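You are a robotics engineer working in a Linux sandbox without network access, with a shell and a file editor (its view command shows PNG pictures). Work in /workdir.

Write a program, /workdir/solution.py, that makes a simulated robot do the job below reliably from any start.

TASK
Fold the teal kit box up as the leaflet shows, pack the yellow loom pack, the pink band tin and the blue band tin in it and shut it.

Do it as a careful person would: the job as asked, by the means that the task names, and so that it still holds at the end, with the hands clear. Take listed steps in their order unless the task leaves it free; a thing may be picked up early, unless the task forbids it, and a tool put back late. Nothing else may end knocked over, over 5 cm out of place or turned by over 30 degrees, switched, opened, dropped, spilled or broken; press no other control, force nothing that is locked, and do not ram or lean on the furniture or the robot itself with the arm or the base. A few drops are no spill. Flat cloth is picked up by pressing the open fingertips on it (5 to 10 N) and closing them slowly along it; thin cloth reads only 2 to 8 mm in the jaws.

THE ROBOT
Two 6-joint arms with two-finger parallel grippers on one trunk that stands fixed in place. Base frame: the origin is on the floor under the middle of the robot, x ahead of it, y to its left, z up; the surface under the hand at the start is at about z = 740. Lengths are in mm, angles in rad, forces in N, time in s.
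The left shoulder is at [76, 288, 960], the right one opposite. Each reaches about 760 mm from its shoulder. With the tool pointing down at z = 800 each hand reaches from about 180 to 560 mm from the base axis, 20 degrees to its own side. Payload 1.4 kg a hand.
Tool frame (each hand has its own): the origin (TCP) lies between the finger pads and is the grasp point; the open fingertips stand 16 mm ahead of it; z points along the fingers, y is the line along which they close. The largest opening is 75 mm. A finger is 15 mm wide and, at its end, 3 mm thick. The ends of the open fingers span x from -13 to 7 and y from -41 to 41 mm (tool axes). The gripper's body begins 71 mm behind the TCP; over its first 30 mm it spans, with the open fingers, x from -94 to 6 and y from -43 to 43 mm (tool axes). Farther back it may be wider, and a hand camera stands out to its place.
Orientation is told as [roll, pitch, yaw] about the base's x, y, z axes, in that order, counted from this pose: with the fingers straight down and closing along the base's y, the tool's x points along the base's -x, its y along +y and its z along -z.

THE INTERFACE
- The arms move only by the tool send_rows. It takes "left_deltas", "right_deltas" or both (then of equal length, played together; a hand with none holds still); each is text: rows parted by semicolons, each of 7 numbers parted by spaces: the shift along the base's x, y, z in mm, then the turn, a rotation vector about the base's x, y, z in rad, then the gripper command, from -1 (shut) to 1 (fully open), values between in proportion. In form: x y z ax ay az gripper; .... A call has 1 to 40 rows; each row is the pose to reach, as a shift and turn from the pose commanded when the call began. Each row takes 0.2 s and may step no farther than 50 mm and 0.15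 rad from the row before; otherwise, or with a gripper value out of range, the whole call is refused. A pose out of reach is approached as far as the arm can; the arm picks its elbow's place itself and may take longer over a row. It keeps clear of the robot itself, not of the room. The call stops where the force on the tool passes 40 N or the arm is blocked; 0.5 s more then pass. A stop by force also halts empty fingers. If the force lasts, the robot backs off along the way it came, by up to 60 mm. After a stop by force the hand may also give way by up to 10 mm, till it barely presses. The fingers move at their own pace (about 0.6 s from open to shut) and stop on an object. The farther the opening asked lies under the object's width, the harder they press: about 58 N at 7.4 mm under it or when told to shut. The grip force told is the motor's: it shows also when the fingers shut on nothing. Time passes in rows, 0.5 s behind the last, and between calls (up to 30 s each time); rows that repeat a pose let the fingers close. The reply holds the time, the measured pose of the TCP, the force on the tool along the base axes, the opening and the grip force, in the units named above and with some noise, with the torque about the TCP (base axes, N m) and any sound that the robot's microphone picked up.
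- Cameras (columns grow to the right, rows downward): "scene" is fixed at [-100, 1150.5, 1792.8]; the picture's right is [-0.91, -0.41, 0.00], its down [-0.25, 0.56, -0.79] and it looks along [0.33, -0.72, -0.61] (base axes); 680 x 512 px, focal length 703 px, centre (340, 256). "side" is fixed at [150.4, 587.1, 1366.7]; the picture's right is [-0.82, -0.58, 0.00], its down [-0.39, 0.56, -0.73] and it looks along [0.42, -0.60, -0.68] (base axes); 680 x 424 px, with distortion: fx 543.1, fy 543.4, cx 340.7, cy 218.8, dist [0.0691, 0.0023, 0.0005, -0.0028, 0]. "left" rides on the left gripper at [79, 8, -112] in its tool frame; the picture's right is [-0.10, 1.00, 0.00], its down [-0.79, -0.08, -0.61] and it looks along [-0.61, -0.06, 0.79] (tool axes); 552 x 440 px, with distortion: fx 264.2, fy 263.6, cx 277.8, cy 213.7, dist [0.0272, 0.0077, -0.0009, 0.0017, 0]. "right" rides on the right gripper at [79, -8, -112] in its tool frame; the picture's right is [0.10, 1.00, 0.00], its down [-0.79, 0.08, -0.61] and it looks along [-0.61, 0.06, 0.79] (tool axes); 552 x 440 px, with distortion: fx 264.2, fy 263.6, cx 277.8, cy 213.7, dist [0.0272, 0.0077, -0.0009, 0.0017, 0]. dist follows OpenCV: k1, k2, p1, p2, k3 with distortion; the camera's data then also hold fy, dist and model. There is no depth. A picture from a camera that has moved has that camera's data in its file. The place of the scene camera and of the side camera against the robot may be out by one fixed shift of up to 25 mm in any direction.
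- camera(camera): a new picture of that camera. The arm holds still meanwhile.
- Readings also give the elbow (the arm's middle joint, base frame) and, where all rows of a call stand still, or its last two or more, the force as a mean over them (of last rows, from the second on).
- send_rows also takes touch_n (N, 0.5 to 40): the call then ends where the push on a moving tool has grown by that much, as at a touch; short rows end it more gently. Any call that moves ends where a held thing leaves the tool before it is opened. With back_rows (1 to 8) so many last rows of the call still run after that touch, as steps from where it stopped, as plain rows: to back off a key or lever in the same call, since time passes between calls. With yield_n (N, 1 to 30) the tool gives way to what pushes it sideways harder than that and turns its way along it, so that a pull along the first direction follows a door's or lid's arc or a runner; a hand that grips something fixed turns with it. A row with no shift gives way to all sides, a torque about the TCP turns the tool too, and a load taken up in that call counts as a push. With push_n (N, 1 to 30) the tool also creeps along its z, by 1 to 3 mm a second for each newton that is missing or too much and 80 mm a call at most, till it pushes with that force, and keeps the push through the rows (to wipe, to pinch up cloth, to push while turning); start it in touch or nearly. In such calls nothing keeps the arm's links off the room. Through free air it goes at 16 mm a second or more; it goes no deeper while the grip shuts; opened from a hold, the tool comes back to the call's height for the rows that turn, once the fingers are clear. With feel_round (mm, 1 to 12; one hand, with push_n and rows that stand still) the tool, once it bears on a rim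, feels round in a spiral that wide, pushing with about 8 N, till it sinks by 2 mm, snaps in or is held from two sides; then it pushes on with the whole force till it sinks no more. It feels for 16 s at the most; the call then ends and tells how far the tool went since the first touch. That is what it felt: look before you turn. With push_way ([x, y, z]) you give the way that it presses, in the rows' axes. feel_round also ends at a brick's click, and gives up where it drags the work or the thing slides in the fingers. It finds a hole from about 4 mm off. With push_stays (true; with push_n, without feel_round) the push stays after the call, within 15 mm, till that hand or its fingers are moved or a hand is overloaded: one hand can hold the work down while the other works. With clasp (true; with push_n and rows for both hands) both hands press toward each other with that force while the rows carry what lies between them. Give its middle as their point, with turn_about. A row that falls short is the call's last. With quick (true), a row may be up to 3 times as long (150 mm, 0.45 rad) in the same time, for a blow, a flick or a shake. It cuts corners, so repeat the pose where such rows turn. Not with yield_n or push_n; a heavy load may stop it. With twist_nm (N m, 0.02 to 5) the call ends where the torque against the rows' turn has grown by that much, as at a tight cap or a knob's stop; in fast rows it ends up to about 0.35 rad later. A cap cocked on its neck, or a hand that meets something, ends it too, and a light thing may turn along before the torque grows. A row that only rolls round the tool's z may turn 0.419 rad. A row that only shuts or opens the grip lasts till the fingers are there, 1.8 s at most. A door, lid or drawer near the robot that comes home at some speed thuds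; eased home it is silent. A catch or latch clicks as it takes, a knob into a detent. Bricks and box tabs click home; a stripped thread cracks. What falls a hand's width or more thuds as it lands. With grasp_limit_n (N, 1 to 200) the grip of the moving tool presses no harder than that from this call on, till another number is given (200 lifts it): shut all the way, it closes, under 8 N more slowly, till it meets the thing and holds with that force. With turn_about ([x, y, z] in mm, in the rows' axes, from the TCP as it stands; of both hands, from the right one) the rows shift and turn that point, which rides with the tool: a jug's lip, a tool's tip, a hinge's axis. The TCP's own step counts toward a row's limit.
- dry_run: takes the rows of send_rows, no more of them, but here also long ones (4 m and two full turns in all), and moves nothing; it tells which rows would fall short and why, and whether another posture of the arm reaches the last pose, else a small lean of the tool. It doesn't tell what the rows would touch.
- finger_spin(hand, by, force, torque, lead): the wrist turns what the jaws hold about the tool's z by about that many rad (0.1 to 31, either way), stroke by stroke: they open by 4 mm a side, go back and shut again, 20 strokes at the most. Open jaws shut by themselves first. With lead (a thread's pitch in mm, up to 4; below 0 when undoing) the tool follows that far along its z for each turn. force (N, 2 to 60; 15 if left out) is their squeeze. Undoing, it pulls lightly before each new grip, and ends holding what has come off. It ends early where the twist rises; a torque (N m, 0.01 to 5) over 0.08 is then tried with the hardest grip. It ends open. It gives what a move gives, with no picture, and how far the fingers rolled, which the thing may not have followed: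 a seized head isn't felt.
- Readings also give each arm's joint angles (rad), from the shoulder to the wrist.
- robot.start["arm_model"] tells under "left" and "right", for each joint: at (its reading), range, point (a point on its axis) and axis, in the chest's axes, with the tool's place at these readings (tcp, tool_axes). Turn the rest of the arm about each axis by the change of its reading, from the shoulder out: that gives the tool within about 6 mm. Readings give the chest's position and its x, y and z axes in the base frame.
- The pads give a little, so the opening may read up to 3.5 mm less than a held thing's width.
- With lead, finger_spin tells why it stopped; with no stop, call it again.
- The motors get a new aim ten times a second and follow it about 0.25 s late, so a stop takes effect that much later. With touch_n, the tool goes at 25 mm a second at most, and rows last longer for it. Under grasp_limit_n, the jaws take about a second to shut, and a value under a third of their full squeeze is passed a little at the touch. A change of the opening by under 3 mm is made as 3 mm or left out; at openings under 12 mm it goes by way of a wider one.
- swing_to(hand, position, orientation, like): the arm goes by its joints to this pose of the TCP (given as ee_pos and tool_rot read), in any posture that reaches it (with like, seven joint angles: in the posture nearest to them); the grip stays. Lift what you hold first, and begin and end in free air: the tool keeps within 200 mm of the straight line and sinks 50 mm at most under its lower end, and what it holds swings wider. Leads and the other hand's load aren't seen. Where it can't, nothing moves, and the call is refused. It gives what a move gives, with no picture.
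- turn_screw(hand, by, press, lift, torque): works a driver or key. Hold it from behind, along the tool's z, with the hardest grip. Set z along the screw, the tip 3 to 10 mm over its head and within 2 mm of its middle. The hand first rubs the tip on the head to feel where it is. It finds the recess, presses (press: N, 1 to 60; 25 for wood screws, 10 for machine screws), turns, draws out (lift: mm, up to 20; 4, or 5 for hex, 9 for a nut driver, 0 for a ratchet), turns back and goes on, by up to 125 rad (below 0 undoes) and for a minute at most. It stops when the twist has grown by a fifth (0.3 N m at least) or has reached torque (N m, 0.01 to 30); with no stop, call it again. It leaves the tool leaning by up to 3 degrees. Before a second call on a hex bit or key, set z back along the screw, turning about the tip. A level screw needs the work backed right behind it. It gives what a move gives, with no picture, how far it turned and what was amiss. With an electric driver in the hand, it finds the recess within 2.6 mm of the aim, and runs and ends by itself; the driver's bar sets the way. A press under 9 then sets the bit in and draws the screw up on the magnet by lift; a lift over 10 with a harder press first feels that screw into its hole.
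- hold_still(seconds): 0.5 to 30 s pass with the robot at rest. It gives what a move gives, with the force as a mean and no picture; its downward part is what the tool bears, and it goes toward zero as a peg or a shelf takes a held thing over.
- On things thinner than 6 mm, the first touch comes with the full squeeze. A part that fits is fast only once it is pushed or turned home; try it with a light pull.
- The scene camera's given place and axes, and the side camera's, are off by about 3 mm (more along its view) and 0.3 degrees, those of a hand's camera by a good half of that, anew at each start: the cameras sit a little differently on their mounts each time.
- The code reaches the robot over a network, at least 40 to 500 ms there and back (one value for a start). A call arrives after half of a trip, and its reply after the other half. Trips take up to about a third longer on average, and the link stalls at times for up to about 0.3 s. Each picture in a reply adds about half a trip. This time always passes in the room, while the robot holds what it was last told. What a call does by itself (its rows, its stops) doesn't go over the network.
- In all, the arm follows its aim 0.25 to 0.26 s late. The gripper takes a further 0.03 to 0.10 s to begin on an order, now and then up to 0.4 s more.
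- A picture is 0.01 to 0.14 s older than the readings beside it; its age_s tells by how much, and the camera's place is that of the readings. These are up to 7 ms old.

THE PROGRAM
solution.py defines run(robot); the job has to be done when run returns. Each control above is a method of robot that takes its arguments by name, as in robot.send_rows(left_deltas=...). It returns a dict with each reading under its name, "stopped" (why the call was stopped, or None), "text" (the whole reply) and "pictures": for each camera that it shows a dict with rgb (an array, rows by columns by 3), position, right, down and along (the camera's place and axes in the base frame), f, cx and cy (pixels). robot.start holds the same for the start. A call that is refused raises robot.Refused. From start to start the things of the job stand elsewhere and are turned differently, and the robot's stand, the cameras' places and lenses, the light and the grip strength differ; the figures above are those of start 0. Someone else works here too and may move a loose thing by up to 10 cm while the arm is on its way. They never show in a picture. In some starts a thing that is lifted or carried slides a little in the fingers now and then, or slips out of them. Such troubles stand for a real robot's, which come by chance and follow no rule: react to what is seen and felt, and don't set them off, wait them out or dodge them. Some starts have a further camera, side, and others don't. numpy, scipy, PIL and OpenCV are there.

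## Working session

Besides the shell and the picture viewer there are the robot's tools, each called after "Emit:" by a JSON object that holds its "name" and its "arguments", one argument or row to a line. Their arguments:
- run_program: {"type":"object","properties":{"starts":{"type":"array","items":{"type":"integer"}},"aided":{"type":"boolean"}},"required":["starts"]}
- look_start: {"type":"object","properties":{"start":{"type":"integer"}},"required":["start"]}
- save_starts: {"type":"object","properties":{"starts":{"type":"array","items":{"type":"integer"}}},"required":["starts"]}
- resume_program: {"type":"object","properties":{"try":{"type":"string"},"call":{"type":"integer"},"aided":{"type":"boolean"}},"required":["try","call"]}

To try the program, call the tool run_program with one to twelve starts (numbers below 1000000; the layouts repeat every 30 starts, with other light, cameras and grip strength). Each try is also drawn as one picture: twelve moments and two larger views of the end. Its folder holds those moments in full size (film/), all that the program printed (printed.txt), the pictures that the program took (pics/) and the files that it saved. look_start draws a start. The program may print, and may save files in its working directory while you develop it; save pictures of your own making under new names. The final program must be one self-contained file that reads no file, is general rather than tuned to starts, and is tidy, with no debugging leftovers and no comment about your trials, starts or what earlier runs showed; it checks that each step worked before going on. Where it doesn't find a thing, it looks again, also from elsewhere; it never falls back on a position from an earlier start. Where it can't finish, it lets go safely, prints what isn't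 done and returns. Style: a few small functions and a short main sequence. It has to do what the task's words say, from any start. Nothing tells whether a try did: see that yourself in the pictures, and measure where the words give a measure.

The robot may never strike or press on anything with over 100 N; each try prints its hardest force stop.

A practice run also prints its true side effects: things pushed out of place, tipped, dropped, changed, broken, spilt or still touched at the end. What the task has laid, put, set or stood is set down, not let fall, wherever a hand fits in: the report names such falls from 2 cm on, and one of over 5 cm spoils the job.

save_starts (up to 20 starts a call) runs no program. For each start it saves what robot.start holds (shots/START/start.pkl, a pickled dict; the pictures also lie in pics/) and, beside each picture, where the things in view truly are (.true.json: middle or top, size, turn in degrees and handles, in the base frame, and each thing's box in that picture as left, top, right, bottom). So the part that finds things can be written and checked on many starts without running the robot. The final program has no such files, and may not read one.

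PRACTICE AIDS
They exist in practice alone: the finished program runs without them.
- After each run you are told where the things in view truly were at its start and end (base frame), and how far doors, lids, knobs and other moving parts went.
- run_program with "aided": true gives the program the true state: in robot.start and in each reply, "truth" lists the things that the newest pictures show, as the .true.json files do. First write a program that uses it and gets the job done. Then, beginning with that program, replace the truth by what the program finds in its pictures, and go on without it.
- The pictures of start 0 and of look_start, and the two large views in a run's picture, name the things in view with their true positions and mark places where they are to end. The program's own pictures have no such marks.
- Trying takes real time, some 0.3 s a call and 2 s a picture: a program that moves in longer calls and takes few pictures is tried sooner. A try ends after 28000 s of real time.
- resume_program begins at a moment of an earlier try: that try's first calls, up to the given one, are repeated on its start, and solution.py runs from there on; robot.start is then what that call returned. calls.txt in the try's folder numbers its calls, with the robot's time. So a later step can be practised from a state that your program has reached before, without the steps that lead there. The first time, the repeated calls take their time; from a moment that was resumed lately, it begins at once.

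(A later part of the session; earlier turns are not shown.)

```bash
cd /workdir && cat src/c_survey.py src/d_hands.py src/e_walls.py src/f_sides.py
```

```text
# ---------------------------------------------------------------- finding the blank

def spot(x, y, turn=0):
    """A box frame at a place on the table, turned by so much from facing the robot."""
    return shift(x, y, TABLE) @ rz(turn - 90)


def seen_from(rig, side, frame):
    """Turns hand poses in another box frame into poses in the present one."""
    flip = np.diag([side, 1, 1, 1.0])
    return flip @ inv(rig.box) @ frame @ flip


def stand_aside(rig, *sides):
    keys = {}
    for side in sides:
        frame = spot(330, np.clip(rig.box[1, 3], 0, 200))
        keys[side] = [(seen_from(rig, side, frame) @ hand(260, -20, 170, 30, 5, 15), None, FREE)]
    rig.together(keys, step=40, wait=0)


def find_blank(rig):
    """The blank's rough pose, from the pictures at the start or else from new ones."""
    views = [View(picture) for picture in rig.robot.start["pictures"].values()]
    rig.box = spot(360, 130)
    for again in (False, True):
        if again:
            stand_aside(rig, LEFT, RIGHT)
            views = [rig.view(name) for name in rig.robot.start["pictures"]]
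        found = [(search(view, rig.box, {}, 240, 60), view) for view in views]
        box, view = max(found, key=lambda each: agreement(each[1], each[0], {}))
        if agreement(view, box, {}) > 220:
            rig.box = box
            return
    raise Trouble("the flat box was not found")


def calibrate(rig, side):
    """Looks at the blank from several postures to learn where the hand truly is."""
    arm = rig.arms[side]
    frame = spot(np.clip(rig.box[0, 3] + 40, 365, 390), np.clip(rig.box[1, 3], 40, 160 if side == LEFT else 110))
    for x, y, z, *turns in ((30, -30, 120, 0, 0, 15), (90, -20, 85, -10, 40, 5), (30, 0, 70, 10, 0, 28),
                            (60, -20, 110, 45, -5, 15), (110, 10, 80, 50, 25, 22), (130, 30, 110, 90, 10, 10),
                            (100, 0, 70, 90, 38, 10), (70, 20, 70, 70, 15, -8)):
        rig.move(side, (seen_from(rig, side, frame) @ hand(x, y, z, *turns), 30), step=35, wait=2)
        view = rig.view(side)
        view.pose = rig.box @ inv(search(view, rig.box, {}, 40 if arm.sightings else 90, 10)) @ view.pose
        camera, _, _, agreeing = refine(view, rig.box, {}, camera_spread=(0.05, 15), box_spread=0.01)
        if agreeing > 110:
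            arm.learn(view.mount, camera)
    stand_aside(rig, side)
    if len(arm.sightings) < 5:
        raise Trouble(f"the {arm.name} hand's camera does not show the box well enough")


def survey(rig):
    find_blank(rig)
    stand_aside(rig, LEFT, RIGHT)
    for side in NAME:
        calibrate(rig, side)


def locate(rig, side, *loose):
    """Finds the box anew with a hand's camera, and measures the loose folds."""
    view = rig.view(side)
    box = search(view, rig.box, rig.folds, 110, 25)
    _, rig.box, rig.folds, agreeing = refine(view, box, rig.folds, loose)
    return agreeing


# ---------------------------------------------------------------- holding and moving the box

def lowest(target, width=0):
    """How far the lowest corner of the fingertips lies under the point between them."""
    return -min((target[:3, :3] @ (x, y, 0))[2] for x in (-5, 6) for y in (-3 - width / 2, 3 + width / 2))


def on_card(target, width=0):
    return shift(z=CARD + lowest(target, width) - 1) @ target


def press_on(rig, side, target, width=44, force=18):
    """Presses both fingertips on flat card."""
    target = on_card(target, width)
    rig.move(side, (back(shift(z=50) @ target, 40), width, FREE), shift(z=12) @ target, step=30, wait=0)
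    rig.move(side, target, (target, None, (0, 0, -1.5)), (target, None, (0, 0, -force)), step=5)


def lift_off(rig, *sides):
    rig.together({side: [(rig.aim(side), None, FREE), shift(z=12) @ rig.aim(side),
                         back(shift(z=45) @ rig.aim(side), 25)] for side in sides}, step=25, wait=0)


def drag(rig, goal):
    """Slides the open blank to a new place under the fingertips of both hands."""
    starts, ends = {}, {}
    for side in NAME:
        turned = seen_from(rig, side, spot(0, 0)) @ hand(yaw=50, out=22, front=4)
        turned[:3, 3] = 0
        starts[side] = shift(110) @ on_card(turned)
        ends[side] = shift(*apply(seen_from(rig, side, goal), (110, 0, 0))) @ on_card(turned)
    rig.together({side: [(shift(z=70) @ at, 0, FREE), shift(z=12) @ at] for side, at in starts.items()}, step=30, wait=0)
    rig.together({side: [at, (at, None, (0, 0, -1.5)), (at, None, (0, 0, -5))] for side, at in starts.items()}, step=5)
    keys = {}
    for side in NAME:
        way, off = ends[side][:3, 3] - starts[side][:3, 3], rig.tip(side)[:3, 3] - starts[side][:3, 3]
        off = shift(*off[:2])
        keys[side] = [(off @ starts[side], None, 1.8 * way / max(norm(way), 5) - (0, 0, 5)), off @ ends[side]]
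    rig.together(keys, step=12)
    rig.box = goal
    for arm in rig.arms.values():
        arm.aim = arm.tip()
    lift_off(rig, LEFT, RIGHT)


def grab(rig, side, out=38, height=33):
    """Takes the box by its front wall and presses it on the table."""
    grip = hand(50, -51, height, 90, out)
    rig.move(side, (back(shift(z=40) @ grip, 30), 30, FREE), back(grip, 35), grip, (grip, 0), grip, step=20)
    if not 0.5 < rig.arms[side].opening < 3:
        raise Trouble("the front wall is not between the fingers")
    rig.move(side, (grip, None, (0, 0, -15)))


def let_go(rig, side, *then):
    aim = rig.aim(side)
    rig.move(side, (aim, None, FREE), (aim, rig.arms[side].opening + 18), aim, back(aim, 55), *then, step=20, wait=0)


def carry(rig, side, goal):
    """Moves the box by its front wall, just clear of the table."""
    grip = rig.aim(side)
    moved = seen_from(rig, side, goal) @ grip
    rig.move(side, (grip, None, FREE), shift(z=3) @ grip, shift(z=3) @ moved, moved, (moved, None, (0, 0, -15)), wait=2)
    rig.box = goal


# ---------------------------------------------------------------- the front and back walls

def flip_up(rig, side, crease, length, turned):
    """Raises a flat flap by the grip of one finger pad on its edge, and ends behind it.
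    The x axis of `crease` points from the flap's crease to its edge."""
    out, up = crease[:3, 0], crease[:3, 2]
    grip = shift(z=lowest(turned)) @ turned @ shift(0, -27.5 * np.sign(turned[:3, 1] @ out))

    def pad(reach, height):
        return shift(*apply(crease, (reach, 0, height))) @ grip

    def felt():
        return inv(crease[:3, :3]) @ (rig.tip(side)[:3, 3] - pad(0, 0)[:3, 3])

    def arc(angle, force, under=0):
        push = -force * (cos(angle) * out + sin(angle) * up) + angle / 60 * (cos(angle) * up - sin(angle) * out)
        return pad(edge - length + length * cos(angle), table + length * sin(angle) - under), None, push

    rig.move(side, (pad(length + 10, 50), 55, FREE), step=35, wait=0)
    for _ in range(4):
        rig.move(side, (pad(length + 10, 12), 55, FREE), step=20, wait=0)
        rig.move(side, pad(length + 9, 1), (pad(length + 8, -1), None, -2 * up), step=4)
        table = felt()[2]
        rig.move(side, (pad(length, table), None, -2 * (out + up)), (pad(length, table), None, -5 * out - 2 * up), step=4)
        edge = felt()[0]
        if abs(edge - length) < 10:
            rig.move(side, arc(0, 5), arc(11, 5), step=4)
            if felt()[0] > edge - 7:
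                rig.move(side, arc(25, 4), arc(40, 3), arc(55, 2, 2), arc(70, 1, 8), step=7, wait=0)
                return
        rig.move(side, (pad(length, 12), None, FREE), wait=0)
    raise Trouble("a flap did not come off the table")


def finger(x, y, z, push=FREE):
    """The shut fingers, leaning far enough outward to keep the hand clear of the lid."""
    return hand(x, y, z, 0, *(np.interp(x, (70, 130, 180), leans) for leans in ((50, 48, 35), (5, 12, 20)))), 0, push


def start_back_wall(rig):
    """Gets a finger under the back wall by way of its ear and bends the wall up."""
    press_on(rig, RIGHT, hand(66, -18, 0, 90, 38))
    flip_up(rig, LEFT, shift(83.3, 70), 46.5, hand(out=4, front=6))

    rig.move(LEFT, (shift(40, 0, 15) @ rig.aim(LEFT), None, FREE), finger(165, 80, 50), step=25, wait=0)
    rig.move(LEFT, finger(142, 80, 6), finger(95, 80, 5), step=12, wait=0)
    rig.move(LEFT, finger(88, 80, 12, (-0.5, 0, 0.5)), finger(72, 80, 15, (-0.5, -0.5, 0.5)),
             finger(70, 68, 24, (0, -1.5, 0.5)), finger(68, 57, 34, (0, -2, 0)), finger(68, 49, 38, (0, -2.5, 0)), step=7)
    rig.move(LEFT, finger(70, 70, 26), finger(80, 88, 12), finger(150, 88, 14), finger(180, 70, 70), step=15, wait=0)
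    rig.folds.update({"back": 50, ("back ear", LEFT): 35})
    lift_off(rig, RIGHT)


def fold_front_wall(rig):
    """Bends the front wall far enough over for it to spring back to upright."""
    press_on(rig, RIGHT, hand(68, 22, 0, 90, 38), 36)
    flip_up(rig, LEFT, shift(60, -51) @ rz(-90), 50.2, hand(yaw=90, out=12, front=4))

    def pad(angle, front, push):
        place = hand(54, -51 - 38 * cos(angle), 38 * sin(angle) + 1, 90, 22, front)
        return place @ shift(0, -18), 36, push

    rig.move(LEFT, pad(90, 12, (0, 2, 0)), pad(110, 12, (0, 2.5, -1)), pad(130, 8, (0, 2.5, -2.5)),
             pad(145, 8, (0, 2.5, -6)), pad(157, 8, (0, 2.5, -12)), step=7)
    rig.move(LEFT, pad(140, 8, (0, 1, -2)), pad(120, 8, FREE), pad(100, 10, FREE), pad(75, 12, FREE),
             shift(0, 0, 45) @ pad(70, 12, FREE)[0], step=12, wait=0)
    rig.folds["front"] = 87
    lift_off(rig, RIGHT)


def fold_back_wall(rig):
    """The same for the back wall, with a fingertip from behind; the lid goes over with it."""
    def behind(angle, push=FREE):
        return finger(66, 57 + 38 * cos(angle), 38 * sin(angle) + 3, push)

    press_on(rig, RIGHT, hand(160, 0, 0, 90, 35))
    rig.move(LEFT, finger(175, 85, 60), finger(140, 88, 10), step=25, wait=0)
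    rig.move(LEFT, finger(95, 86, 9), finger(72, 82, 15), finger(70, 68, 24, (0, -1, 0)), behind(90, (0, -1.5, 0)),
             behind(110, (0, -2.5, -1)), behind(130, (0, -2.5, -2.5)), behind(145, (0, -2.5, -6)),
             behind(157, (0, -2.5, -12)), step=8)
    rig.move(LEFT, behind(140, (0, -1, -2)), behind(120), behind(100), behind(75), finger(75, 85, 30), finger(150, 100, 40),
             step=12, wait=0)
    rig.folds.update({"back": 87, ("back ear", LEFT): 0})
    lift_off(rig, RIGHT)


# ---------------------------------------------------------------- the ears and the side walls

def fold_back_ear(rig, side):
    """Sweeps the ear round against its wall, with the fingertip low so that the wall stays up."""
    sweep = [hand(x, y, z, 0, out, front) for x, y, z, out, front in (
        (175, 100, 60, 35, 20), (114, 100, 14, 42, 18), (117, 58, 12, 42, 18), (114, 36, 11, 42, 20), (103, 20, 10, 40, 30),
        (86, 12, 9, 34, 40), (66, 15, 9, 26, 45), (52, 26, 9, 22, 45), (47, 38, 9, 22, 45))]
    rig.move(side, (sweep[0], 0, FREE), sweep[1], step=25, wait=0)
    rig.move(side, *sweep[2:-1], (sweep[-1], None, (0, 1, 0)), step=10, wait=2)
    rig.move(side, (hand(47, 12, 14, 0, 22, 45), None, FREE), hand(65, 0, 65, 0, 25, 40), step=15, wait=0)
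    rig.folds["back ear", side] = 88


def fold_front_ear(rig, side):
    """Sweeps the ear round against the wall that the other hand holds."""
    sweep = [hand(x, y, z, 70, 36, front) for x, y, z, front in (
        (160, -60, 80, 8), (135, -97, 55, 0), (112, -95, 22, 0), (114, -55, 22, 4), (112, -36, 22, 8), (101, -22, 22, 12),
        (84, -15, 22, 12), (64, -17, 22, 12), (49, -25, 22, 10), (42, -35, 22, 8))]
    rig.move(side, (sweep[0], 0, FREE), *sweep[1:3], step=25, wait=0)
    rig.move(side, *sweep[3:-1], (sweep[-1], None, (0, -1.5, 0)), step=10, wait=2)
    rig.move(side, (hand(44, -20, 30, 70, 36, 12), None, FREE), hand(70, -15, 75, 70, 36, 12), step=15, wait=0)
    rig.folds["front ear", side] = 88


def roll_side(rig, side):
    """Raises a side flap, rolls it over the ears and pinches the double wall together."""
    def inner(x, z, out, width=0, inward=0, up=0):
        return hand(x, -4, z, 0, out, 31) @ shift(0, -width / 2), width, (-inward, 0, up)

    def outer(x, z, out, width, up=0):
        return hand(x, -4, z, 0, out, 31) @ shift(0, width / 2), width, (0, 0, up)

    def under(wall, top):
        """A point of the inner wall's underside at these angles of the creases."""
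        return (85.7 + 50 * cos(wall) + 4.7 * cos(wall + top / 2) + 30 * cos(wall + top),
                0.75 + 50 * sin(wall) + 4.7 * sin(wall + top / 2) + 30 * sin(wall + top))

    grip = rig.aim(-side)
    rig.move(side, inner(205, 70, 35), inner(205, 8, 45), step=25, wait=0)
    rig.move(-side, (grip, None, FREE), shift(85, 0, 6) @ ry(5) @ shift(-85) @ grip, step=8)
    rig.move(side, inner(178, 7, 45), step=10, wait=0)
    rig.move(-side, grip, (grip, None, (0, 0, -15)), step=8)
    rig.move(side, inner(165, 25, 45), inner(*under(30, 18), 45, 0, 0.5, 0.5), inner(*under(50, 28), 42, 0, 1),
             inner(*under(70, 35), 35, 0, 1.3))
    rig.move(side, inner(*under(88, 45), 30, 20, 1.5, -0.5), inner(*under(91, 70), 30, 42, 1, -1.5),
             inner(53, 50, 30, 42, 0.5, -2), inner(55, 35, 20, 36, 0, -2), inner(64, 24, 8, 24, 0, -1.5), step=10)
    rig.move(side, outer(87, 22, -3, 17), outer(87, 22, 4, 12, 0.5), outer(86.5, 22, 12, 0, 0.5), step=6, wait=2)
    rig.move(side, outer(84, 22, 0, 0, -2), step=6, wait=2)
    if not 4 < rig.arms[side].opening < 7.5:
        raise Trouble("a side wall did not roll over")
    let_go(rig, side)
    rig.folds.update({("outer", side): 90, ("top", side): 90, ("inner", side): 90})


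def lock_side(rig, side):
    """Presses on the top of a double wall till its tabs click into the floor."""
    def tips(z, force=0):
        return hand(83, 0, z, 75, 34, 8), 20, (0, 0, -force)

    rig.move(side, tips(90), tips(60), step=20, wait=0)
    rig.move(side, tips(54), tips(54, 2), tips(54, 16), step=4)
    lift_off(rig, side)
```

```bash
cd /workdir && cat dev/h.py dev/lib.py dev/fk.py dev/fake.py dev/maps.py dev/ed.py dev/show.py
```

```text
"""development harness: logging, saved states, kinematic fake"""
import pickle,glob,os,sys,atexit,traceback
import lib
from lib import *
import boxm,body,util,kin
SH={'front':'fw','back':'bw','lid':'l','tuck':'tf'}
for s,c in((-1,'l'),(1,'r')): SH.update({(n,s):c+k for n,k in(('front ear','fe'),('back ear','be'),('wing','lw'),('outer','ow'),('top','wt'),('inner','iw'))})
LONG={v:k for k,v in SH.items()}
class Proxy:
    def __init__(s,robot): s.r=robot;s.start=robot.start;s.Refused=robot.Refused;s.n=0;s.truth={};s.A={};s.note(robot.start)
    def note(s,r):
        s.A={}
        for t in r.get('truth') or []:
            s.truth[t['name']]=t
            if 'now' in t: s.A[''.join(w[0] for w in t['name'][13:].split())]=t['now']
    def __getattr__(s,k):
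        def f(**a):
            r=getattr(s.r,k)(**a);s.n+=1;s.last=r
            if k=='camera': s.note(r)
            else:
                odd=[l for l in r['text'].split('\n') if l.strip() and not l.startswith(('left_','right_','chest','clock','left joints','right joints','stops so far'))]
                if odd: print('   !',s.n,' / '.join(odd)[:220])
            return r
        return f
def save(g):
    if not FAKE: pickle.dump(({k:v for k,v in vars(g).items() if k!='robot'},g.robot.n,g.robot.truth),open(f'st{g.robot.n}.pkl','wb'))
FAKE=bool(os.environ.get('FAKE'))
class Dev(Rig):
    def together(g,*a,**k):
        save(g);Rig.together(g,*a,**k);save(g)
    def view(g,c):
        save(g);v=Rig.view(g,c);save(g)
        if not FAKE and c in NAME: pickle.dump((v.pose,g.box,g.folds,g.robot.last.get('truth'),g.robot.last['pictures']),open(f'v{g.robot.n}.pkl','wb'))
        return v
def load(state):
    return pickle.load(open(glob.glob(f'/workdir/runs/{state[0]:03d}*'+(f'start{state[2]}' if len(state)>2 else ''))[0]+f'/st{state[1]}.pkl','rb'))
def begin(robot,state=None):
    p=Proxy(robot)
    if state: g=Dev.__new__(Dev);d,p.n,p.truth=load(state);vars(g).update(d);g.robot=p
    else: g=Dev(p)
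    if FAKE: robot.attach(g,state)
    return g
def felt(g,s):
    a=g.arms[s];e=(a.solve(a.command,a.q)[0]-a.q-a.trim)*a.STIFFNESS-a.drift*a.FRICTION;SG=np.array([.4,.6,.7,.06,.06,.05])
    return g.box[:3,:3].T@np.linalg.lstsq(a.levers(a.q)/SG[:,None],e/SG,rcond=None)[0]*(s,1,1)
def say(g,s,msg=''):
    if not FAKE: print(f'[{g.robot.n}]',msg,NAME[s][0],'aim',g.aim(s)[:3,3],'at',g.tip(s)[:3,3],'F',felt(g,s),'w',g.arms[s].opening)
def true_box(g):
    B=util.boxT(g.robot.truth['teal kit box']);B[2,3]-=1;return B
def anchor(g): g.world=g.box@inv(true_box(g))
def report(g,only=None):
    if FAKE: return
    T=inv(g.box)@getattr(g,'world',np.eye(4))@true_box(g)
    print(f'[{g.robot.n}] box',T[:3,3].round(),round(heading(T)),'tilt',g.robot.truth['teal kit box']['tilt'],' '.join(f'{k}={v:.0f}' for k,v in sorted(g.robot.A.items()) if abs(v)>2.5 and (only is None or k in only.split())))
def see(g,*cs,only=None):
    A={}
    for c in cs or ('side',): g.view(c);A.update(g.robot.A)
    g.robot.A=A;report(g,only)
class Fake:
    class Refused(Exception): pass
    def __init__(s,n):
        s.start=util.start(n);s.n=n;s.t=0;s.start['truth']=list(util.truth(n).values());s.g=None
        s.mount={k:inv(kin.read(s.start,k))@View(s.start['pictures'][k]).pose for k in NAME.values()}
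        s.K={k:kin.Kin(s.start['arm_model'][k]) for k in NAME.values()};s.worst={}
    def attach(s,g,state):
        s.g=g;s.T={a.name:a.command for a in g.arms.values()};s.q={a.name:a.q for a in g.arms.values()};s.w={a.name:a.width for a in g.arms.values()}
        lib.Arm.lag=lambda *a:0;lib.Arm.learn=lambda a,*b:a.sightings.append(0)
        for a in g.arms.values(): s.T[a.name]=a.command=a.planned=a.chain(a.goal)[0];s.q[a.name]=a.goal
    def out(s):
        o=dict(stopped=None,text='clock click')
        for h in NAME.values():
            j=np.zeros(7);j[kin.JI]=s.q[h]
            o.update({h+'_ee_pos':s.T[h][:3,3],h+'_tool_rot':Rotation.from_matrix(s.T[h][:3,:3]@kin.R0).as_euler('xyz'),h+'_joint angles':j,h+'_grip_width':max(s.w[h],5.7 if any(f.name=='roll_side' for f in traceback.extract_stack()) else 1.2)})
        return o
    def send_rows(s,**k):
        g=s.g;R={h:np.array([r.split() for r in k[h+'_deltas'].split(';')],float) for h in NAME.values() if h+'_deltas' in k};C=dict(s.T);m=[999]*4;hit={}
        for i in range(len(next(iter(R.values())))):
            s.t+=.2
            for h in R:
                r=R[h][i];T=pose(r[3:6])@C[h];T[:3,3]=C[h][:3,3]+r[:3];a=g.arms[LEFT if h=='left' else RIGHT]
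                assert steps(T,s.T[h],50,.15)==1 and abs(r[6])<=1
                s.T[h]=T;s.q[h]=a.solve(T,s.q[h])[0];s.w[h]=(r[6]+1)*37.5;m[3]=min(m[3],np.degrees(s.K[h].margin(s.q[h]).min()))
                if os.environ.get('HIT'):
                    for kk,d in boxm.near(inv(g.box)@a.tcp(s.q[h]),s.w[h],-a.side,{SH[n]:v for n,v in g.folds.items()},('floor',)).items():
                        if kk[1][0]!='f' or os.environ['HIT']=='2': hit[(h[0],)+kk]=min(hit.get((h[0],)+kk,99),d)
            S=[body.spheres(s.K[a.name],s.q[a.name]+a.error[:6],s.w[a.name],-a.side) for a in g.arms.values()]
            m[:3]=np.minimum(m[:3],[body.gap(*S),min(map(body.beam,S)),min((a[22:,2]-a[22:,3]).min() for a in S)-740])
        s.t+=.7;f=sys._getframe()
        while f and not(f.f_code.co_filename.endswith('.py') and ('/src/' in f.f_code.co_filename and 'a_core' not in f.f_code.co_filename or 'solution' in f.f_code.co_filename)): f=f.f_back
        where=f'{f.f_code.co_name}:{f.f_lineno}'
        bad=' '.join(f'{n}{v:.0f}' for n,v,l in zip(('arms','beam','table','joint'),m,(25,18,8,4)) if v<l)+''.join(f" {'/'.join(k)}:{d:.0f}" for k,d in hit.items())
        if bad: s.worst[where+'lr'[list(R)[0]=='right']]=bad
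        return s.out()
    def camera(s,camera):
        g=s.g;p=dict(s.start['pictures'][camera]);v=View(p)
        if camera in s.T:
            a=g.arms[LEFT if camera=='left' else RIGHT];T=s.T[camera]@s.mount[camera];p.update(position=T[:3,3],right=T[:3,0],down=T[:3,1],along=T[:3,2]);v.pose=a.camera(s.q[camera],s.mount[camera])
        im=np.full(p['rgb'].shape,200,np.uint8);at=v.project(placed(g.box@panel_frames(g.folds),OWNER,SAMPLES[:,0]))
        for i in range(len(PANELS)): cv2.fillPoly(im,[np.int32(at[OWNER==i]*8)],(30,110,115),shift=3)
        p['rgb']=cv2.GaussianBlur(im,(0,0),.7);return dict(pictures={camera:p},text='')
    def hold_still(s,seconds): return s.out()
import glob as _g
for _f in sorted(_g.glob('/workdir/src/[a-y]_*.py')): exec(compile(open(_f).read(),_f,'exec'))
np.set_printoptions(precision=1,suppress=True,linewidth=200)
"""python3 dev/fk.py 0,1,2 : kinematic check of solution.py"""
import os,sys,runpy,traceback;os.environ['FAKE']='1';sys.path.insert(0,'/workdir/dev')
from h import *
os.makedirs('/tmp/fk',exist_ok=True);os.chdir('/tmp/fk')
for n in (range(30) if sys.argv[1]=='all' else eval('['+sys.argv[1]+']')):
    r=Fake(n)
    try: runpy.run_path(sys.argv[2] if len(sys.argv)>2 else '/workdir/solution.py')['run'](r);e='ok'
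    except Trouble as x: e='FAIL '+str(x)+' '+' '.join(f'{t.name}:{t.lineno}' for t in traceback.extract_tb(x.__traceback__) if ('/src/' in t.filename and 'a_core' not in t.filename) or 'solution' in t.filename)
    print(n,e,round(r.t),'s',*[f'| {k} {v}' for k,v in r.worst.items()],flush=True)
"""python3 dev/fake.py START [run call]: kinematic check of solution.py"""
import sys,os,pickle,glob;sys.path.insert(0,'/workdir/dev')
from kin import *
import body,util
H=('left','right')
class Fake:
    fake=True
    class Refused(Exception): pass
    def __init__(s,n,st=None):
        S=util.start(n);s.K={h:Kin(S['arm_model'][h]) for h in H};s.T={h:read(S,h) for h in H};s.q={h:s.K[h].at for h in H};s.w={h:75 for h in H};s.n=0;s.t=0
        s.q0={};s.truth=list(util.truth(n).values());s.dq={h:np.zeros(6) for h in H}
        if st:
            s.T=dict(st['cmd']);s.n=st['n'];s.truth=[st['tb']];s.w={h:(st['g'][h]+1)*37.5 for h in H};s.dq=st['dq']
            s.q={h:s.K[h].ik(s.T[h],st.get('qq',s.q)[h])[0] for h in H};s.first=True;s.q0=st['qq']
        s.start={**S,**s.out()}
    def out(s):
        o=dict(stopped=None,text='clock',truth=s.truth,clock=s.t)
        for h in H:
            j=np.zeros(7);j[JI]=s.q[h]
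            o.update({h+'_ee_pos':s.T[h][:3,3],h+'_tool_rot':Rot.from_matrix(s.T[h][:3,:3]@R0).as_euler('xyz'),h+'_joint angles':j,h+'_wrist_force':np.zeros(3),h+'_ft_torque':np.zeros(3),h+'_grip_width':s.w[h],h+'_finger_force':0})
        return o
    def send_rows(s,**k):
        R={h:np.array([r.split() for r in k[h+'_deltas'].split(';')],float) for h in H if h+'_deltas' in k};C=dict(s.T);s.n+=1;m=[999,999,999]
        for i in range(len(next(iter(R.values())))):
            s.t+=.2
            for h in R:
                r=R[h][i];T=mk(rv(r[3:6])@C[h][:3,:3],C[h][:3,3]+r[:3])
                assert np.linalg.norm(T[:3,3]-s.T[h][:3,3])<50 and np.linalg.norm(lg(T[:3,:3]@s.T[h][:3,:3].T))<.15,('step',s.n,i)
                s.T[h]=T;s.q0.pop(h,0);s.q[h]=s.K[h].ik(T,s.q[h])[0];s.w[h]=(r[6]+1)*37.5
            S=[body.spheres(s.K[h],s.q0.get(h,s.q[h])+s.dq[h],s.w[h],d) for h,d in zip(H,(1,-1))]
            m=np.minimum(m,[body.gap(*S),min(map(body.beam,S)),min((a[22:,2]-a[22:,3]).min() for a in S)-740])
        s.t+=.7
        if (m<[25,18,8]).any(): print(f'   #{s.n} arms {m[0]:.0f} beam {m[1]:.0f} table {m[2]:.0f}')
        return s.out()
    def camera(s,camera): s.n+=1;return dict(truth=s.truth,pictures={camera:None})
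    def hold_still(s,seconds): s.n+=1;return s.out()
if __name__=='__main__':
    import runpy
    st=pickle.load(open(glob.glob(f'/workdir/runs/{int(sys.argv[2]):03d}*')[0]+f'/st{sys.argv[3]}.pkl','rb')) if len(sys.argv)>2 else None
    os.makedirs('/tmp/fk',exist_ok=True);os.chdir('/tmp/fk');r=Fake(int(sys.argv[1]),st)
    runpy.run_path('/workdir/solution.py')['run'](r);print('ok',r.n,'calls',round(r.t),'s')
"""reach maps: maps(fn) records the keys of fn(rig) and tries them at many box poses"""
import os,sys;os.environ['FAKE']='1';sys.path.insert(0,'/workdir/dev')
from h import *
S=util.start(19);K={s:kin.Kin(S['arm_model'][NAME[s]]) for s in NAME}
class Rec(Rig):
    def __init__(g):
        g.arms={s:Arm(s,S) for s in NAME};g.box=spot(375,100);g.folds={};g.heard='click';g.keys={s:[] for s in NAME};g.last={s:hand(250,0,150,30,5,15) for s in NAME}
        for a in g.arms.values(): a.opening=1.2
    def aim(g,s): return g.last[s]
    tip=aim
    def together(g,keys,*a,**k):
        f=sys._getframe()
        while 'a_core' in f.f_code.co_filename or f.f_code.co_name=='together': f=f.f_back
        for s,ks in keys.items():
            for key in ks:
                T=key[0] if isinstance(key,tuple) else key
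                if not np.allclose(T,g.last[s],atol=.02) and (not g.keys[s] or steps(T,g.keys[s][-1][0],12,.1)>1): g.keys[s].append((T,f.f_lineno))
                g.last[s]=T
    def settle(g,*a,**k): pass
ARM={s:Arm(s,S) for s in NAME}
def fast(s,T):
    """analytic posture"""
    a=ARM[s];q=a.q;A=a.tip()
    for k in (1,2,3): q,m=a.solve(blend(A,T,k/3)@inv(TIP),q)
    return q,m
def margin(s,B,keys):
    a=ARM[s];best=(99,'',0);bm=999;q=None
    for T,ln in keys:
        G=B@mirrored(s,T)
        q,m=fast(s,G) if q is None else a.solve(G@inv(TIP),q)
        if m>1: q,m=fast(s,G)
        if m>1: return -99,'x',ln,0
        g=np.degrees(np.minimum(q-a.range[:,0],a.range[:,1]-q));bm=min(bm,body.beam(body.spheres(K[s],q,40,-s)))
        if g.min()<best[0]: best=(g.min(),str(g.argmin()+1),ln)
    return *best,bm
def cell(r): return '%4.0f(%s:%-3d)%s'%(*r[:3],'b%-3.0f'%r[3] if r[3]<18 and r[1]!='x' else '    ')
def keymap(name,s,keys,xs=(375,),ys=(0,80,160,240),yaws=(-15,0,15,30)):
    keys=[k if isinstance(k,tuple) else (k,i) for i,k in enumerate(keys)]
    print(name,NAME[s],'yaws',yaws)
    for x in xs:
        for y in ys: print(f'  {x} {y:4d}',*[cell(margin(s,spot(x,y,a),keys)) for a in yaws])
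def maps(fn,sides=(LEFT,RIGHT),name='',**k):
    g=Rec()
    try: fn(g)
    except Trouble: pass
    for s in sides:
        if g.keys[s]: keymap(name or fn.__name__,s,g.keys[s],**k)
def sub(p,a,b,n=None):
    p=p if '/' in p else '/workdir/src/'+p+'.py';s=open(p).read();assert a in s,(p,a);open(p,'w').write(s.replace(a,b))
import sys;sys.path.insert(0,'/workdir/dev')
from util import *
import os
run=sorted(glob.glob('/workdir/runs/*'))[-1] if len(sys.argv)<2 or sys.argv[1]=='-' else glob.glob(f'/workdir/runs/{sys.argv[1]}*')[0]
pat=sys.argv[2] if len(sys.argv)>2 else ''
sl=sys.argv[3] if len(sys.argv)>3 else ':'
fs=[f for f in sorted(glob.glob(run+'/pics/*.png')) if any(p in os.path.basename(f) for p in pat.split(',')) and not os.path.basename(f).startswith('000')]
fs=eval(f'fs[{sl}]');fs=fs if isinstance(fs,list) else [fs]
ims=[]
for f in fs:
    p=loadpic(f);im=p['rgb']
    if p['f']<300: im=im[::-1,::-1][100:].copy()
    else:
        c=proj(p,camT(p),np.array(eval(os.environ.get('C','[345,20,770]')),float));d=np.linalg.norm(p['position']-[345,20,770]);r=int(p['f']/d*float(os.environ.get('R',210)))
        im=cv2.resize(cv2.getRectSubPix(im,(2*r,int(2*r*340/552)),tuple(map(float,c))),(552,340),interpolation=cv2.INTER_CUBIC)
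    cv2.putText(im,os.path.basename(f)[:-4],(3,14),0,.5,(255,255,0),1);ims.append(im)
n=int(sys.argv[4]) if len(sys.argv)>4 else 3
montage(ims,n,'/workdir/pics/a.png',float(sys.argv[5]) if len(sys.argv)>5 else .85);print(run,len(fs))
```

```bash
cd /workdir && cat dev/steps.py
```

```text
from rig1 import *
HN={-1:'left',1:'right'}
O=[0,0,0]
def rx(a): return mk(rv([np.radians(a),0,0]),[0,0,0])
def ry(a): return mk(rv([0,np.radians(a),0]),[0,0,0])
def rz(a): return mk(rv([0,0,np.radians(a)]),[0,0,0])
def park(s): return P(s*230,-20,170,s*30,10,s*15)
def lean(s,x,y,z,pitch=38,yaw=85): return P(x,y,z,s*yaw,pitch,0)
def grip(w): return w/37.5-1
def isfake(g): return getattr(type(g.robot),'fake',0)
def setup(g):
    g.play({HN[s]:g.path(HN[s],[P(s*260,0,190,s*20,0,0)],40) for s in HN})
    for s in HN:
        g.calibrate(HN[s],[P(s*40,40,130,0,10,0),P(s*90,20,100,s*60,25,0),P(s*60,-10,80,s*10,10,s*35)]);g.go(HN[s],park(s),mm=40)
def low(T,w=0): return -min((T[:3,:3]@[x,y,0])[2] for x in(-5,6) for y in(-3-w/2,3+w/2))
def keys(g,h,K,mm=12,hold=1,**o):
    """K: list of (pose, width or None, force or None)"""
    Ts=[];W=[];F=[];A=g.aim[h];w=(g.g[h]+1)*37.5;f=g.F[h]
    for k in K:
        T,w2,f2=(list(k)+[None,None])[:3] if isinstance(k,tuple) else (k,None,None)
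        w2=w if w2 is None else w2;f2=f if f2 is None else np.array(f2,float)
        n=max(len(interp(A,T,mm,.1)),int(abs(w2-w)/13)+1,int(np.linalg.norm(f2-f)/2.6)+1);d=lg(T[:3,:3]@A[:3,:3].T)
        for j in range(1,n+1):
            Ts.append(mk(rv(d*j/n)@A[:3,:3],A[:3,3]+(T[:3,3]-A[:3,3])*j/n));W.append(grip(w+(w2-w)*j/n));F.append(f+(f2-f)*j/n)
        A,w,f=T,w2,f2
    return g.play({h:Ts+[Ts[-1]]*hold},grips={h:W},forces={h:F},**o)
def will(g,skip='',**a):
    g.skip=skip.split()
    if isfake(g): g.__dict__.setdefault('S',{}).update(a)
def Q(x,y,z,yaw=0,lx=0,ly=0):
    """yaw 0: camera toward the front wall, yaw>0: toward +x; the hand's body leans toward +x by lx and +y by ly"""
    return mk(rv(np.radians([-ly,lx,0]))@P(0,0,0,yaw)[:3,:3],[x,y,z])
def chain(a,b,r):
    e=lambda t:np.array([np.cos(np.radians(t)),np.sin(np.radians(t))]);return np.array([85.7,.75])+50*e(a)+4.7*e(a+b/2)+r*e(a+b)
def hold2(g,s,x,y,w,yaw,lx,ly=0,f=20):
    h=HN[s];c=lambda z:Q(x,y,z,s*yaw,s*lx,ly);z=1.5+low(c(0),w);will(g,'floor row riw rwt low liw lwt')
    keys(g,h,[(c(z+60)@sh(0,0,-30),w,O),c(z+10)],25,0);keys(g,h,[(c(z),None,[0,0,-3]),(c(z),None,[0,0,-f])],4);g.say(h,'hold')
def unhold(g,s):
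    h=HN[s];will(g,'floor row riw rwt low liw lwt');keys(g,h,[(g.aim[h],None,O),g.shifted(h,[0,0,60])@sh(0,0,-40)],30,0)
def letgo(g,h,*then):
    A=g.aim[h];keys(g,h,[(A,None,O),(A,g.r[h+'_grip_width']+18),A,A@sh(0,0,-55),*then],20,0)
def front(g,s=-1,w=36,x=-10):
    h=HN[s];c=lambda y,z,r:sh(x,y,z)@rx(r)@lean(s,0,0,0,20,90)@sh(0,-s*w/2)
    keys(g,h,[(c(-112,70,15),w,O)],30,0);keys(g,h,[c(-108,6,18)],20,0)
    e=lambda t,o=13:c(-51-50*np.cos(np.radians(t))+o*.3,50*np.sin(np.radians(t))-o*.95,18)
    a=lambda t,r,l:c(-51-r*np.cos(np.radians(t)),r*np.sin(np.radians(t))+1,l)
    keys(g,h,[(e(24),None,[0,1,0]),(e(35),None,[0,1.5,0]),e(48),e(60),e(72),(a(90,38,15),None,[0,2,0])],7);g.say(h);g.see(h)
    keys(g,h,[(a(110,38,12),None,[0,2.5,-1]),(a(130,38,8),None,[0,2.5,-2.5])],7);g.say(h);g.see(h)
    keys(g,h,[(a(145,38,8),None,[0,2.5,-6])],7);g.say(h);g.see(h)
    keys(g,h,[(a(154,38,8),None,[0,2.5,-10])],7);g.say(h);g.see(h)
    keys(g,h,[(a(140,38,8),None,[0,1,-2]),(a(120,38,8),None,O),a(100,38,10),a(75,38,15),c(-66,80,15)],10);g.see(h,'scene')
def ear(g,s,t,flat=True,wmin=6,ln=45):
    h=HN[s];n='lr'[s>0]+'fb'[t>0]+'e';will(g,n+' '+n[1]+'w')
    p=lambda x,y,w=0,z=22:(Q(s*x,t*(y+w/2),z,-s*90,s*ln,0),w)
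    if flat: keys(g,h,[p(170,95,0,60),p(114,95),p(116,55),p(114,36),p(108,26)],12,0)
    else: keys(g,h,[p(150,26,45,50)],20,0)
    keys(g,h,[p(106,26,45),p(61,26,45)],10);g.see(h)
    keys(g,h,[p(61,51.5-wmin,wmin)],6,2);g.say(h,'ear');g.see(h)
    keys(g,h,[p(61,26,45),p(110,26,45),p(150,26,45,50)],12);g.see(h);will(g,**{n:88})
def roll(g,s,o,pitch=35):
    h=HN[s];A=g.aim[o];I=lambda x,z,r,w=0,f=0,fz=0,y=0:(sh(s*x,y,z)@ry(s*r)@P(0,0,0,0,pitch,0)@sh(0,-s*w/2),w,[-s*f,0,fz])
    J=lambda x,z,r,w=0,f=0,fz=0,y=0:(sh(s*x,y,z)@ry(s*r)@P(0,0,0,0,pitch,0)@sh(0,s*w/2),w,[-s*f,0,fz])
    will(g,'low lwt liw row rwt riw fw lfe rfe')
    keys(g,h,[I(215,60,35),I(205,8,45)],25,0)
    keys(g,o,[(A,None,O),sh(-s*85,0,6)@ry(-s*5)@sh(s*85)@A],8);g.see(h)
    keys(g,h,[I(178,7,45)],10,0)
    keys(g,o,[A,(A,None,[0,0,-15])],8);g.see(h)
    c=lambda a,b,r=30:chain(a,b,r)
    keys(g,h,[I(165,25,45),I(*c(30,18),45,0,.5,.5),I(*c(50,28),42,0,1),I(*c(70,35),35,0,1.3)],12);g.say(h);g.see(h)
    keys(g,h,[I(*c(88,45),30,20,1.5,-.5),I(*c(91,70),30,42,1,-1.5),I(53,50,30,42,.5,-2),I(55,35,20,36,0,-2),I(64,24,8,24,0,-1.5)],10);g.say(h);g.see(h)
    keys(g,h,[J(87,22,-3,17,0,0),J(87,22,4,12,0,.5),J(86.5,22,12,0,0,.5)],6,2);g.say(h);g.see(h)
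    keys(g,h,[J(84,22,0,0,0,-2)],6,2);g.say(h);g.see(h)
    letgo(g,o,Q(-s*200,-10,110,0,-s*15,-15))
    keys(g,h,[J(84,22,-15,0,0,-4)],6,2);g.say(h);g.see(h)
    keys(g,h,[J(92,22,-15,24,0,0),J(94,22,0,24)],6,2);g.say(h);g.see(h)
def slide(g,s,D):
    h=HN[s];keys(g,h,[(g.aim[h],None,O),sh(0,0,3)@g.aim[h],sh(0,0,3)@D@g.aim[h],D@g.aim[h],(D@g.aim[h],None,[0,0,-15])],10,2);g.say(h,'slide');g.see(h);g.rebase(g.B@D if isfake(g) else None)
def crease(g,s,c,u,n,R,name,wmin=0,depth=22,out=True):
    """c on the hinge, u toward the flap's edge, n the way it folds"""
    h=HN[s];c,u,n=map(np.array,(c,u,n));will(g,name)
    p=lambda a,b,w=0,back=0:(mk(R,c+a*u+(b-w/2)*n)@sh(0,0,-back),w)
    keys(g,h,[p(45,-30,0,50),p(28,-25),p(30,-4),p(28,15),p(23,25)],12,0);g.see(h)
    keys(g,h,[p(21,25,45),p(-depth,25,45)],10);g.see(h)
    keys(g,h,[p(-depth,wmin-.5,wmin)],6,2);g.say(h,name);g.see(h)
    if out: keys(g,h,[p(-depth,25,45),p(25,25,45),p(35,25,45,50)],12);g.see(h)
    return p
def wing(g,s,top=150,pitch=30,z=115):
    h=HN[s];n='lr'[s>0]+'lw';will(g,n)
    p=lambda a:sh(s*77.2,51,z)@rz(-s*a)@P(s*26,0,0,s*90,pitch,0)
    keys(g,h,[(p(0)@sh(0,0,-70),45,O),p(0),(p(0),0)],20,2);g.say(h);g.see(h)
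    keys(g,h,[p(a) for a in np.linspace(0,90,5)[1:]],12);g.say(h);g.see(h)
    keys(g,h,[p(a) for a in np.linspace(90,top,4)[1:]],12);g.say(h);g.see(h)
    keys(g,h,[p(a) for a in np.linspace(top,82,4)[1:]]+[(p(82),30),p(82)@sh(0,0,-60)],12);g.see(h);will(g,**{n:80})
def press(g,s,f=16):
    h=HN[s];p=lambda z:Q(s*83,0,z+1,s*90,s*38,0);will(g,'row rwt riw low lwt liw')
    keys(g,h,[(p(110),25,O),p(58)],20,0);keys(g,h,[(p(53),None,[0,0,-3]),(p(53),None,[0,0,-f])],4);g.say(h)
def unpress(g,s):
    h=HN[s];keys(g,h,[(g.aim[h],None,O),g.shifted(h,[0,0,25]),Q(s*180,-10,170,s*90,s*30,0)],20,0)
def grab(g,s,x=50,ln=38,f=15):
    h=HN[s];G=Q(s*x,-51,33,s*90,s*ln,0);will(g,'fw')
    keys(g,h,[(sh(0,0,40)@G@sh(0,0,-30),30,O),G@sh(0,0,-35),G,(G,0),G,(G,None,[0,0,-f])],20,1);g.say(h,'grab')
def vee(g,s,wmin=5):
    h=HN[s];n='lr'[s>0]+'lw';will(g,n+' l');R=Q(0,0,0,s*90,s*45,0)[:3,:3]
    p=lambda a,b,w=0,back=0:(mk(R,[s*(77.2+a),51-(b-w/2),105])@sh(0,0,-back),w)
    keys(g,h,[p(50,25,45,20),p(25,25,45),p(-22,25,45)],12);g.see(h)
    keys(g,h,[p(-22,wmin-.5,wmin)],6,2);g.say(h,n);g.see(h)
    keys(g,h,[p(-22,25,45),p(25,25,45),p(50,25,45,20)],12);g.see(h);will(g,**{n:90})
def Lid(th): return sh(0,51,50.75)@rx(th)
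def Tuck(th,ph): return Lid(th)@sh(0,0,99.6)@rx(ph)
def tuck(g,s,x=42,beta=90,alpha=50):
    h=HN[s];will(g,'tf');p=lambda th,ph:Tuck(th,ph)@Q(s*x,0,24,s*90,s*20,0)
    keys(g,h,[(sh(s*110,0,0)@p(0,28),70,O),p(0,28),(p(0,28),0)],20,2);g.say(h);g.see(h)
    keys(g,h,[p(-beta*t,28+(beta+alpha-28)*t) for t in np.linspace(0,1,8)[1:]],12);g.say(h);g.see('scene')
    keys(g,h,[p(-beta+(beta-45)*t,(beta+alpha)*(1-t)+72*t) for t in np.linspace(0,1,4)[1:]]+[(p(-45,72),30),p(-45,72)@sh(0,0,-50)],12);g.see('scene',h);will(g,tf=72,l=-45)
def pack(g,c,yaw,w,G,x,y,turn):
    h='right';will(g,'');A=inv(g.B)@sh(c[0],c[1],748)@rz(yaw)@sh(0,0,8)@G;B=sh(x,y,1.5+8)@rz(turn)@G;up=sh(0,0,90)
    keys(g,h,[(up@A,w+24,O),sh(0,0,25)@A],30,0);g.settle(h);keys(g,h,[A],8);g.say(h);keys(g,h,[(A,0)],hold=5,grasp_limit_n=10);g.say(h,g.r[h+'_finger_force'])
    keys(g,h,[up@A],20,3);print(g.r.get(h+'_mean force'));keys(g,h,[up@B,sh(0,0,45)@B],30);g.settle(h);keys(g,h,[sh(0,0,8)@B,(B,None,[0,0,-2])],8);g.say(h)
    keys(g,h,[(B,w+9,O),B,B,up@B],15,0,grasp_limit_n=200);g.off[h]=np.zeros(3);g.see(h)
def corner(g,s,th,w,lam=25,x=15,d=24):
    R=rx(lam)@Q(0,0,0,s*90,s*15,0)
    c=(Lid(th)@[s*x,1,99.6,1])[:3];t=c-d*rx(max(th,lam))[:3,2]
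    return (sh(*t)@sh(*(rx(lam)[:3,1]*-w/2))@R,w)
def shut(g,s):
    h=HN[s];will(g,'l tf');c=lambda *a,**k:corner(g,s,*a,**k)
    keys(g,h,[(sh(s*110,0,0)@c(-54,75)[0]@sh(0,0,-85),75,O),c(-54,75)[0]@sh(0,0,-85),c(-54,75)],25,0);g.see(h)
    keys(g,h,[c(t,75) for t in range(-40,21,10)],12);g.say(h);g.see('scene')
    keys(g,h,[c(t,75) for t in range(30,51,10)],12);g.say(h);g.see('scene')
    keys(g,h,[c(55,50),c(57,27)],8);g.say(h);g.see('scene')
    keys(g,h,[c(65,27),c(73,29)],8);g.say(h);g.see('scene')
    keys(g,h,[c(75,50),c(80,60,d=30),c(85,60,d=30)],8);g.say(h);g.see('scene')
    keys(g,h,[(c(90,60,d=30)[0],None,[0,0,-3])],8);g.say(h);g.see('scene')
    keys(g,h,[(c(90,60,d=30)[0],None,[0,0,-12])],8);g.say(h);g.see('scene')
    keys(g,h,[(g.aim[h],None,O),sh(0,0,30)@g.aim[h],sh(s*120,0,90)@g.aim[h]],15);g.see('scene')
def corner(g,s,th,w,lam=25,x=32,d=26,gap=0):
    R=rx(lam)@Q(0,0,0,s*90,s*22,0)
    c=(Lid(th)@[s*x,1,99.6,1])[:3];t=c-d*rx(max(th,lam))[:3,2]
    return (sh(*t)@sh(*(rx(lam)[:3,1]*(gap-w/2)))@R,w)
def shut(g,s):
    h=HN[s];will(g,'l tf');c=lambda *a,**k:corner(g,s,*a,**k);A=c(-44,75,d=15,gap=14)[0]
    keys(g,h,[(sh(s*70,0,0)@A@sh(0,0,-85),75,O),A@sh(0,0,-85),A],25,0);g.see(h)
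    keys(g,h,[c(t,75,d=12) for t in range(-40,1,10)],12);g.say(h);g.see('scene')
    letgo(g,HN[-s],Q(-s*200,-30,130,-s*60,-s*20,-10));g.see('scene')
    keys(g,h,[c(t,75,d=12+t*.55) for t in range(5,26,5)],12);g.say(h);g.see('scene')
    keys(g,h,[c(t,75) for t in range(30,51,10)],12);g.say(h);g.see('scene')
    keys(g,h,[c(55,50),c(57,27)],8);g.say(h);g.see('scene')
    keys(g,h,[c(65,27),c(73,29)],8);g.say(h);g.see('scene')
    keys(g,h,[c(75,50),c(80,60,d=30),c(85,60,d=30)],8);g.say(h);g.see('scene')
def shut(g,s,x=32):
    h=HN[s];will(g,'l tf');R=Q(0,0,0,s*90,s*22,0)
    def t(th,ph,w=32,lam=20,r=27): return (sh(*(Tuck(th,ph)@[s*x,1,r,1])[:3])@rx(lam)@sh(0,w/2+1.5)@R,w)
    def v(th,ph,r=25):
        a=(180-ph)/2;w=2*r*np.sin(np.radians(a))+3*np.cos(np.radians(a));return (Lid(th)@sh(s*x,0,99.6)@rx(-a)@sh(0,0,-r*np.cos(np.radians(a)))@R,w)
    A=t(-58,70)[0]
    keys(g,h,[(sh(s*70,0,0)@A@sh(0,0,-65),32,O),A@sh(0,0,-65),A],25,0);g.see(h)
    keys(g,h,[t(-44,72),t(-30,78),t(-15,83),t(0,88),t(10,95)],12);g.say(h);g.see('scene')
    keys(g,h,[t(18,105),t(23,120),t(25,135,26,18,30)],8);g.say(h);g.see('scene')
    keys(g,h,[v(25,170)],8,2);g.say(h);g.see('scene')
    letgo(g,HN[-s],Q(-s*200,-30,130,-s*60,-s*20,-10));g.see('scene')
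    keys(g,h,[v(35,170),v(48,150),v(58,125)],10);g.say(h);g.see('scene')
    keys(g,h,[v(66,115),v(74,105)],8);g.say(h);g.see('scene')
def grab(g,s,x=50,ln=38,f=15,z=33):
    h=HN[s];G=Q(s*x,-51,z,s*90,s*ln,0);will(g,'fw')
    keys(g,h,[(sh(0,0,40)@G@sh(0,0,-30),30,O),G@sh(0,0,-35),G,(G,0),G,(G,None,[0,0,-f])],20,1);g.say(h,'grab')
def shut2(g,s,x=32):
    h=HN[s];will(g,'l tf');A=g.aim[h]
    keys(g,h,[(A,g.r[h+'_grip_width']+14),A@sh(0,0,-35)],8);g.say(h);g.see('scene')
    p=lambda z:Q(s*10,-35,z,s*90,s*10,0)
    keys(g,h,[(p(110),0),p(75)],12);g.say(h);g.see('scene')
    keys(g,h,[(p(56),None,[0,0,-3])],6);g.say(h);g.see('scene')
    keys(g,h,[(p(53),None,[0,0,-12])],6);g.say(h);g.see('scene')
    keys(g,h,[(p(53),None,O),p(100),sh(s*120,0,0)@p(140)],15);g.see('scene')
    g.robot.hold_still(seconds=5);g.n+=1;g.see('scene')
def shut2(g,s,x=32):
    h=HN[s];will(g,'l tf');R=Q(0,0,0,s*90,s*22,0)
    def t(th,w,lam,r=75): return (sh(*(Lid(th)@[s*x,1,r,1])[:3])@rx(lam)@sh(0,-w/2)@R,w)
    keys(g,h,[t(74,48,15),t(76,54,12)],6);g.say(h);g.see('scene')
    keys(g,h,[t(84,54,12)],6);g.say(h);g.see('scene')
    keys(g,h,[(t(90,54,12)[0],None,[0,0,-3])],6);g.say(h);g.see('scene')
    keys(g,h,[(t(90,54,12)[0],None,[0,0,-10])],6);g.say(h);g.see('scene')
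    keys(g,h,[(t(90,54,12)[0],None,O),sh(0,0,20)@g.aim[h],sh(s*100,0,90)@g.aim[h]],12);g.see('scene')
    g.robot.hold_still(seconds=5);g.n+=1;g.see('scene')
def shut1(g,s,x=32):
    h=HN[s];will(g,'l tf');R=Q(0,0,0,s*90,s*22,0)
    def v(th,ph,r=25):
        a=(180-ph)/2;w=2*r*np.sin(np.radians(a))+3*np.cos(np.radians(a));return (Lid(th)@sh(s*x,0,99.6)@rx(-a)@sh(0,0,-r*np.cos(np.radians(a)))@R,w)
    keys(g,h,[v(28,108)],8,2);g.say(h);g.see('scene')
    letgo(g,HN[-s],Q(-s*200,-30,130,-s*60,-s*20,-10));g.see('scene')
    keys(g,h,[v(38,110),v(48,112),v(58,112)],10);g.say(h);g.see('scene')
    keys(g,h,[v(66,112),v(74,105)],8);g.say(h);g.see('scene')
def shut1(g,s,x=32):
    h=HN[s];will(g,'l tf');R=Q(0,0,0,s*90,s*22,0)
    def v(th,ph,r=27,r2=None):
        a=(180-ph)/2;w=2*r*np.sin(np.radians(a))+3*np.cos(np.radians(a));return (Lid(th)@sh(s*x,0,99.6)@rx(-a)@sh(0,0,-(r2 or r)*np.cos(np.radians(a)))@R,w)
    keys(g,h,[v(22,88,r2=32),v(26,100,r2=32),v(28,128,r2=30)],8,2);g.say(h);g.see('scene')
    letgo(g,HN[-s],Q(-s*200,-30,130,-s*60,-s*20,-10));g.see('scene')
    keys(g,h,[v(38,128),v(48,128),v(58,128)],10);g.say(h);g.see('scene')
    keys(g,h,[v(66,125),v(71,120)],8);g.say(h);g.see('scene')
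def shut2(g,s,x=32):
    h=HN[s];will(g,'l tf');R=Q(0,0,0,s*90,s*22,0)
    def t(th,w,lam,r=73): return (sh(*(Lid(th)@[s*x,1,r,1])[:3])@rx(lam)@sh(0,-w/2)@R,w)
    keys(g,h,[t(73,48,15),t(76,54,12)],6);g.say(h);g.see('scene')
    keys(g,h,[t(84,54,12)],6);g.say(h);g.see('scene')
    keys(g,h,[(t(90,54,12)[0],None,[0,0,-3])],6);g.say(h);g.see('scene')
    keys(g,h,[(t(90,54,12)[0],None,[0,0,-10])],6);g.say(h);g.see('scene')
    keys(g,h,[(t(90,54,12)[0],None,O),t(80,54,12),t(60,54,12),sh(0,0,40)@t(60,54,12)[0],sh(s*100,0,60)@t(60,54,12)[0]],12);g.see('scene')
    g.robot.hold_still(seconds=5);g.n+=1;g.see('scene')
def shut1(g,s,x=32):
    h=HN[s];will(g,'l tf');R=Q(0,0,0,s*90,s*22,0)
    def v(th,ph,r=25,r2=None,lam=18):
        a=(180-ph)/2;w=2*r*np.sin(np.radians(a))+3*np.cos(np.radians(a));T=Lid(th)@sh(s*x,0,99.6)@rx(-a)@sh(0,0,-(r2 or r)*np.cos(np.radians(a)));return (T@rx(max(0,lam-th+a))@R,w)
    keys(g,h,[v(32,130,r2=27)],8,2);g.say(h);g.see('scene')
    letgo(g,HN[-s],Q(-s*200,-30,130,-s*60,-s*20,-10));g.see('scene')
    keys(g,h,[v(40,130),v(48,130),v(58,130)],10);g.say(h);g.see('scene')
    keys(g,h,[v(66,125),v(71,120)],8);g.say(h);g.see('scene')
```

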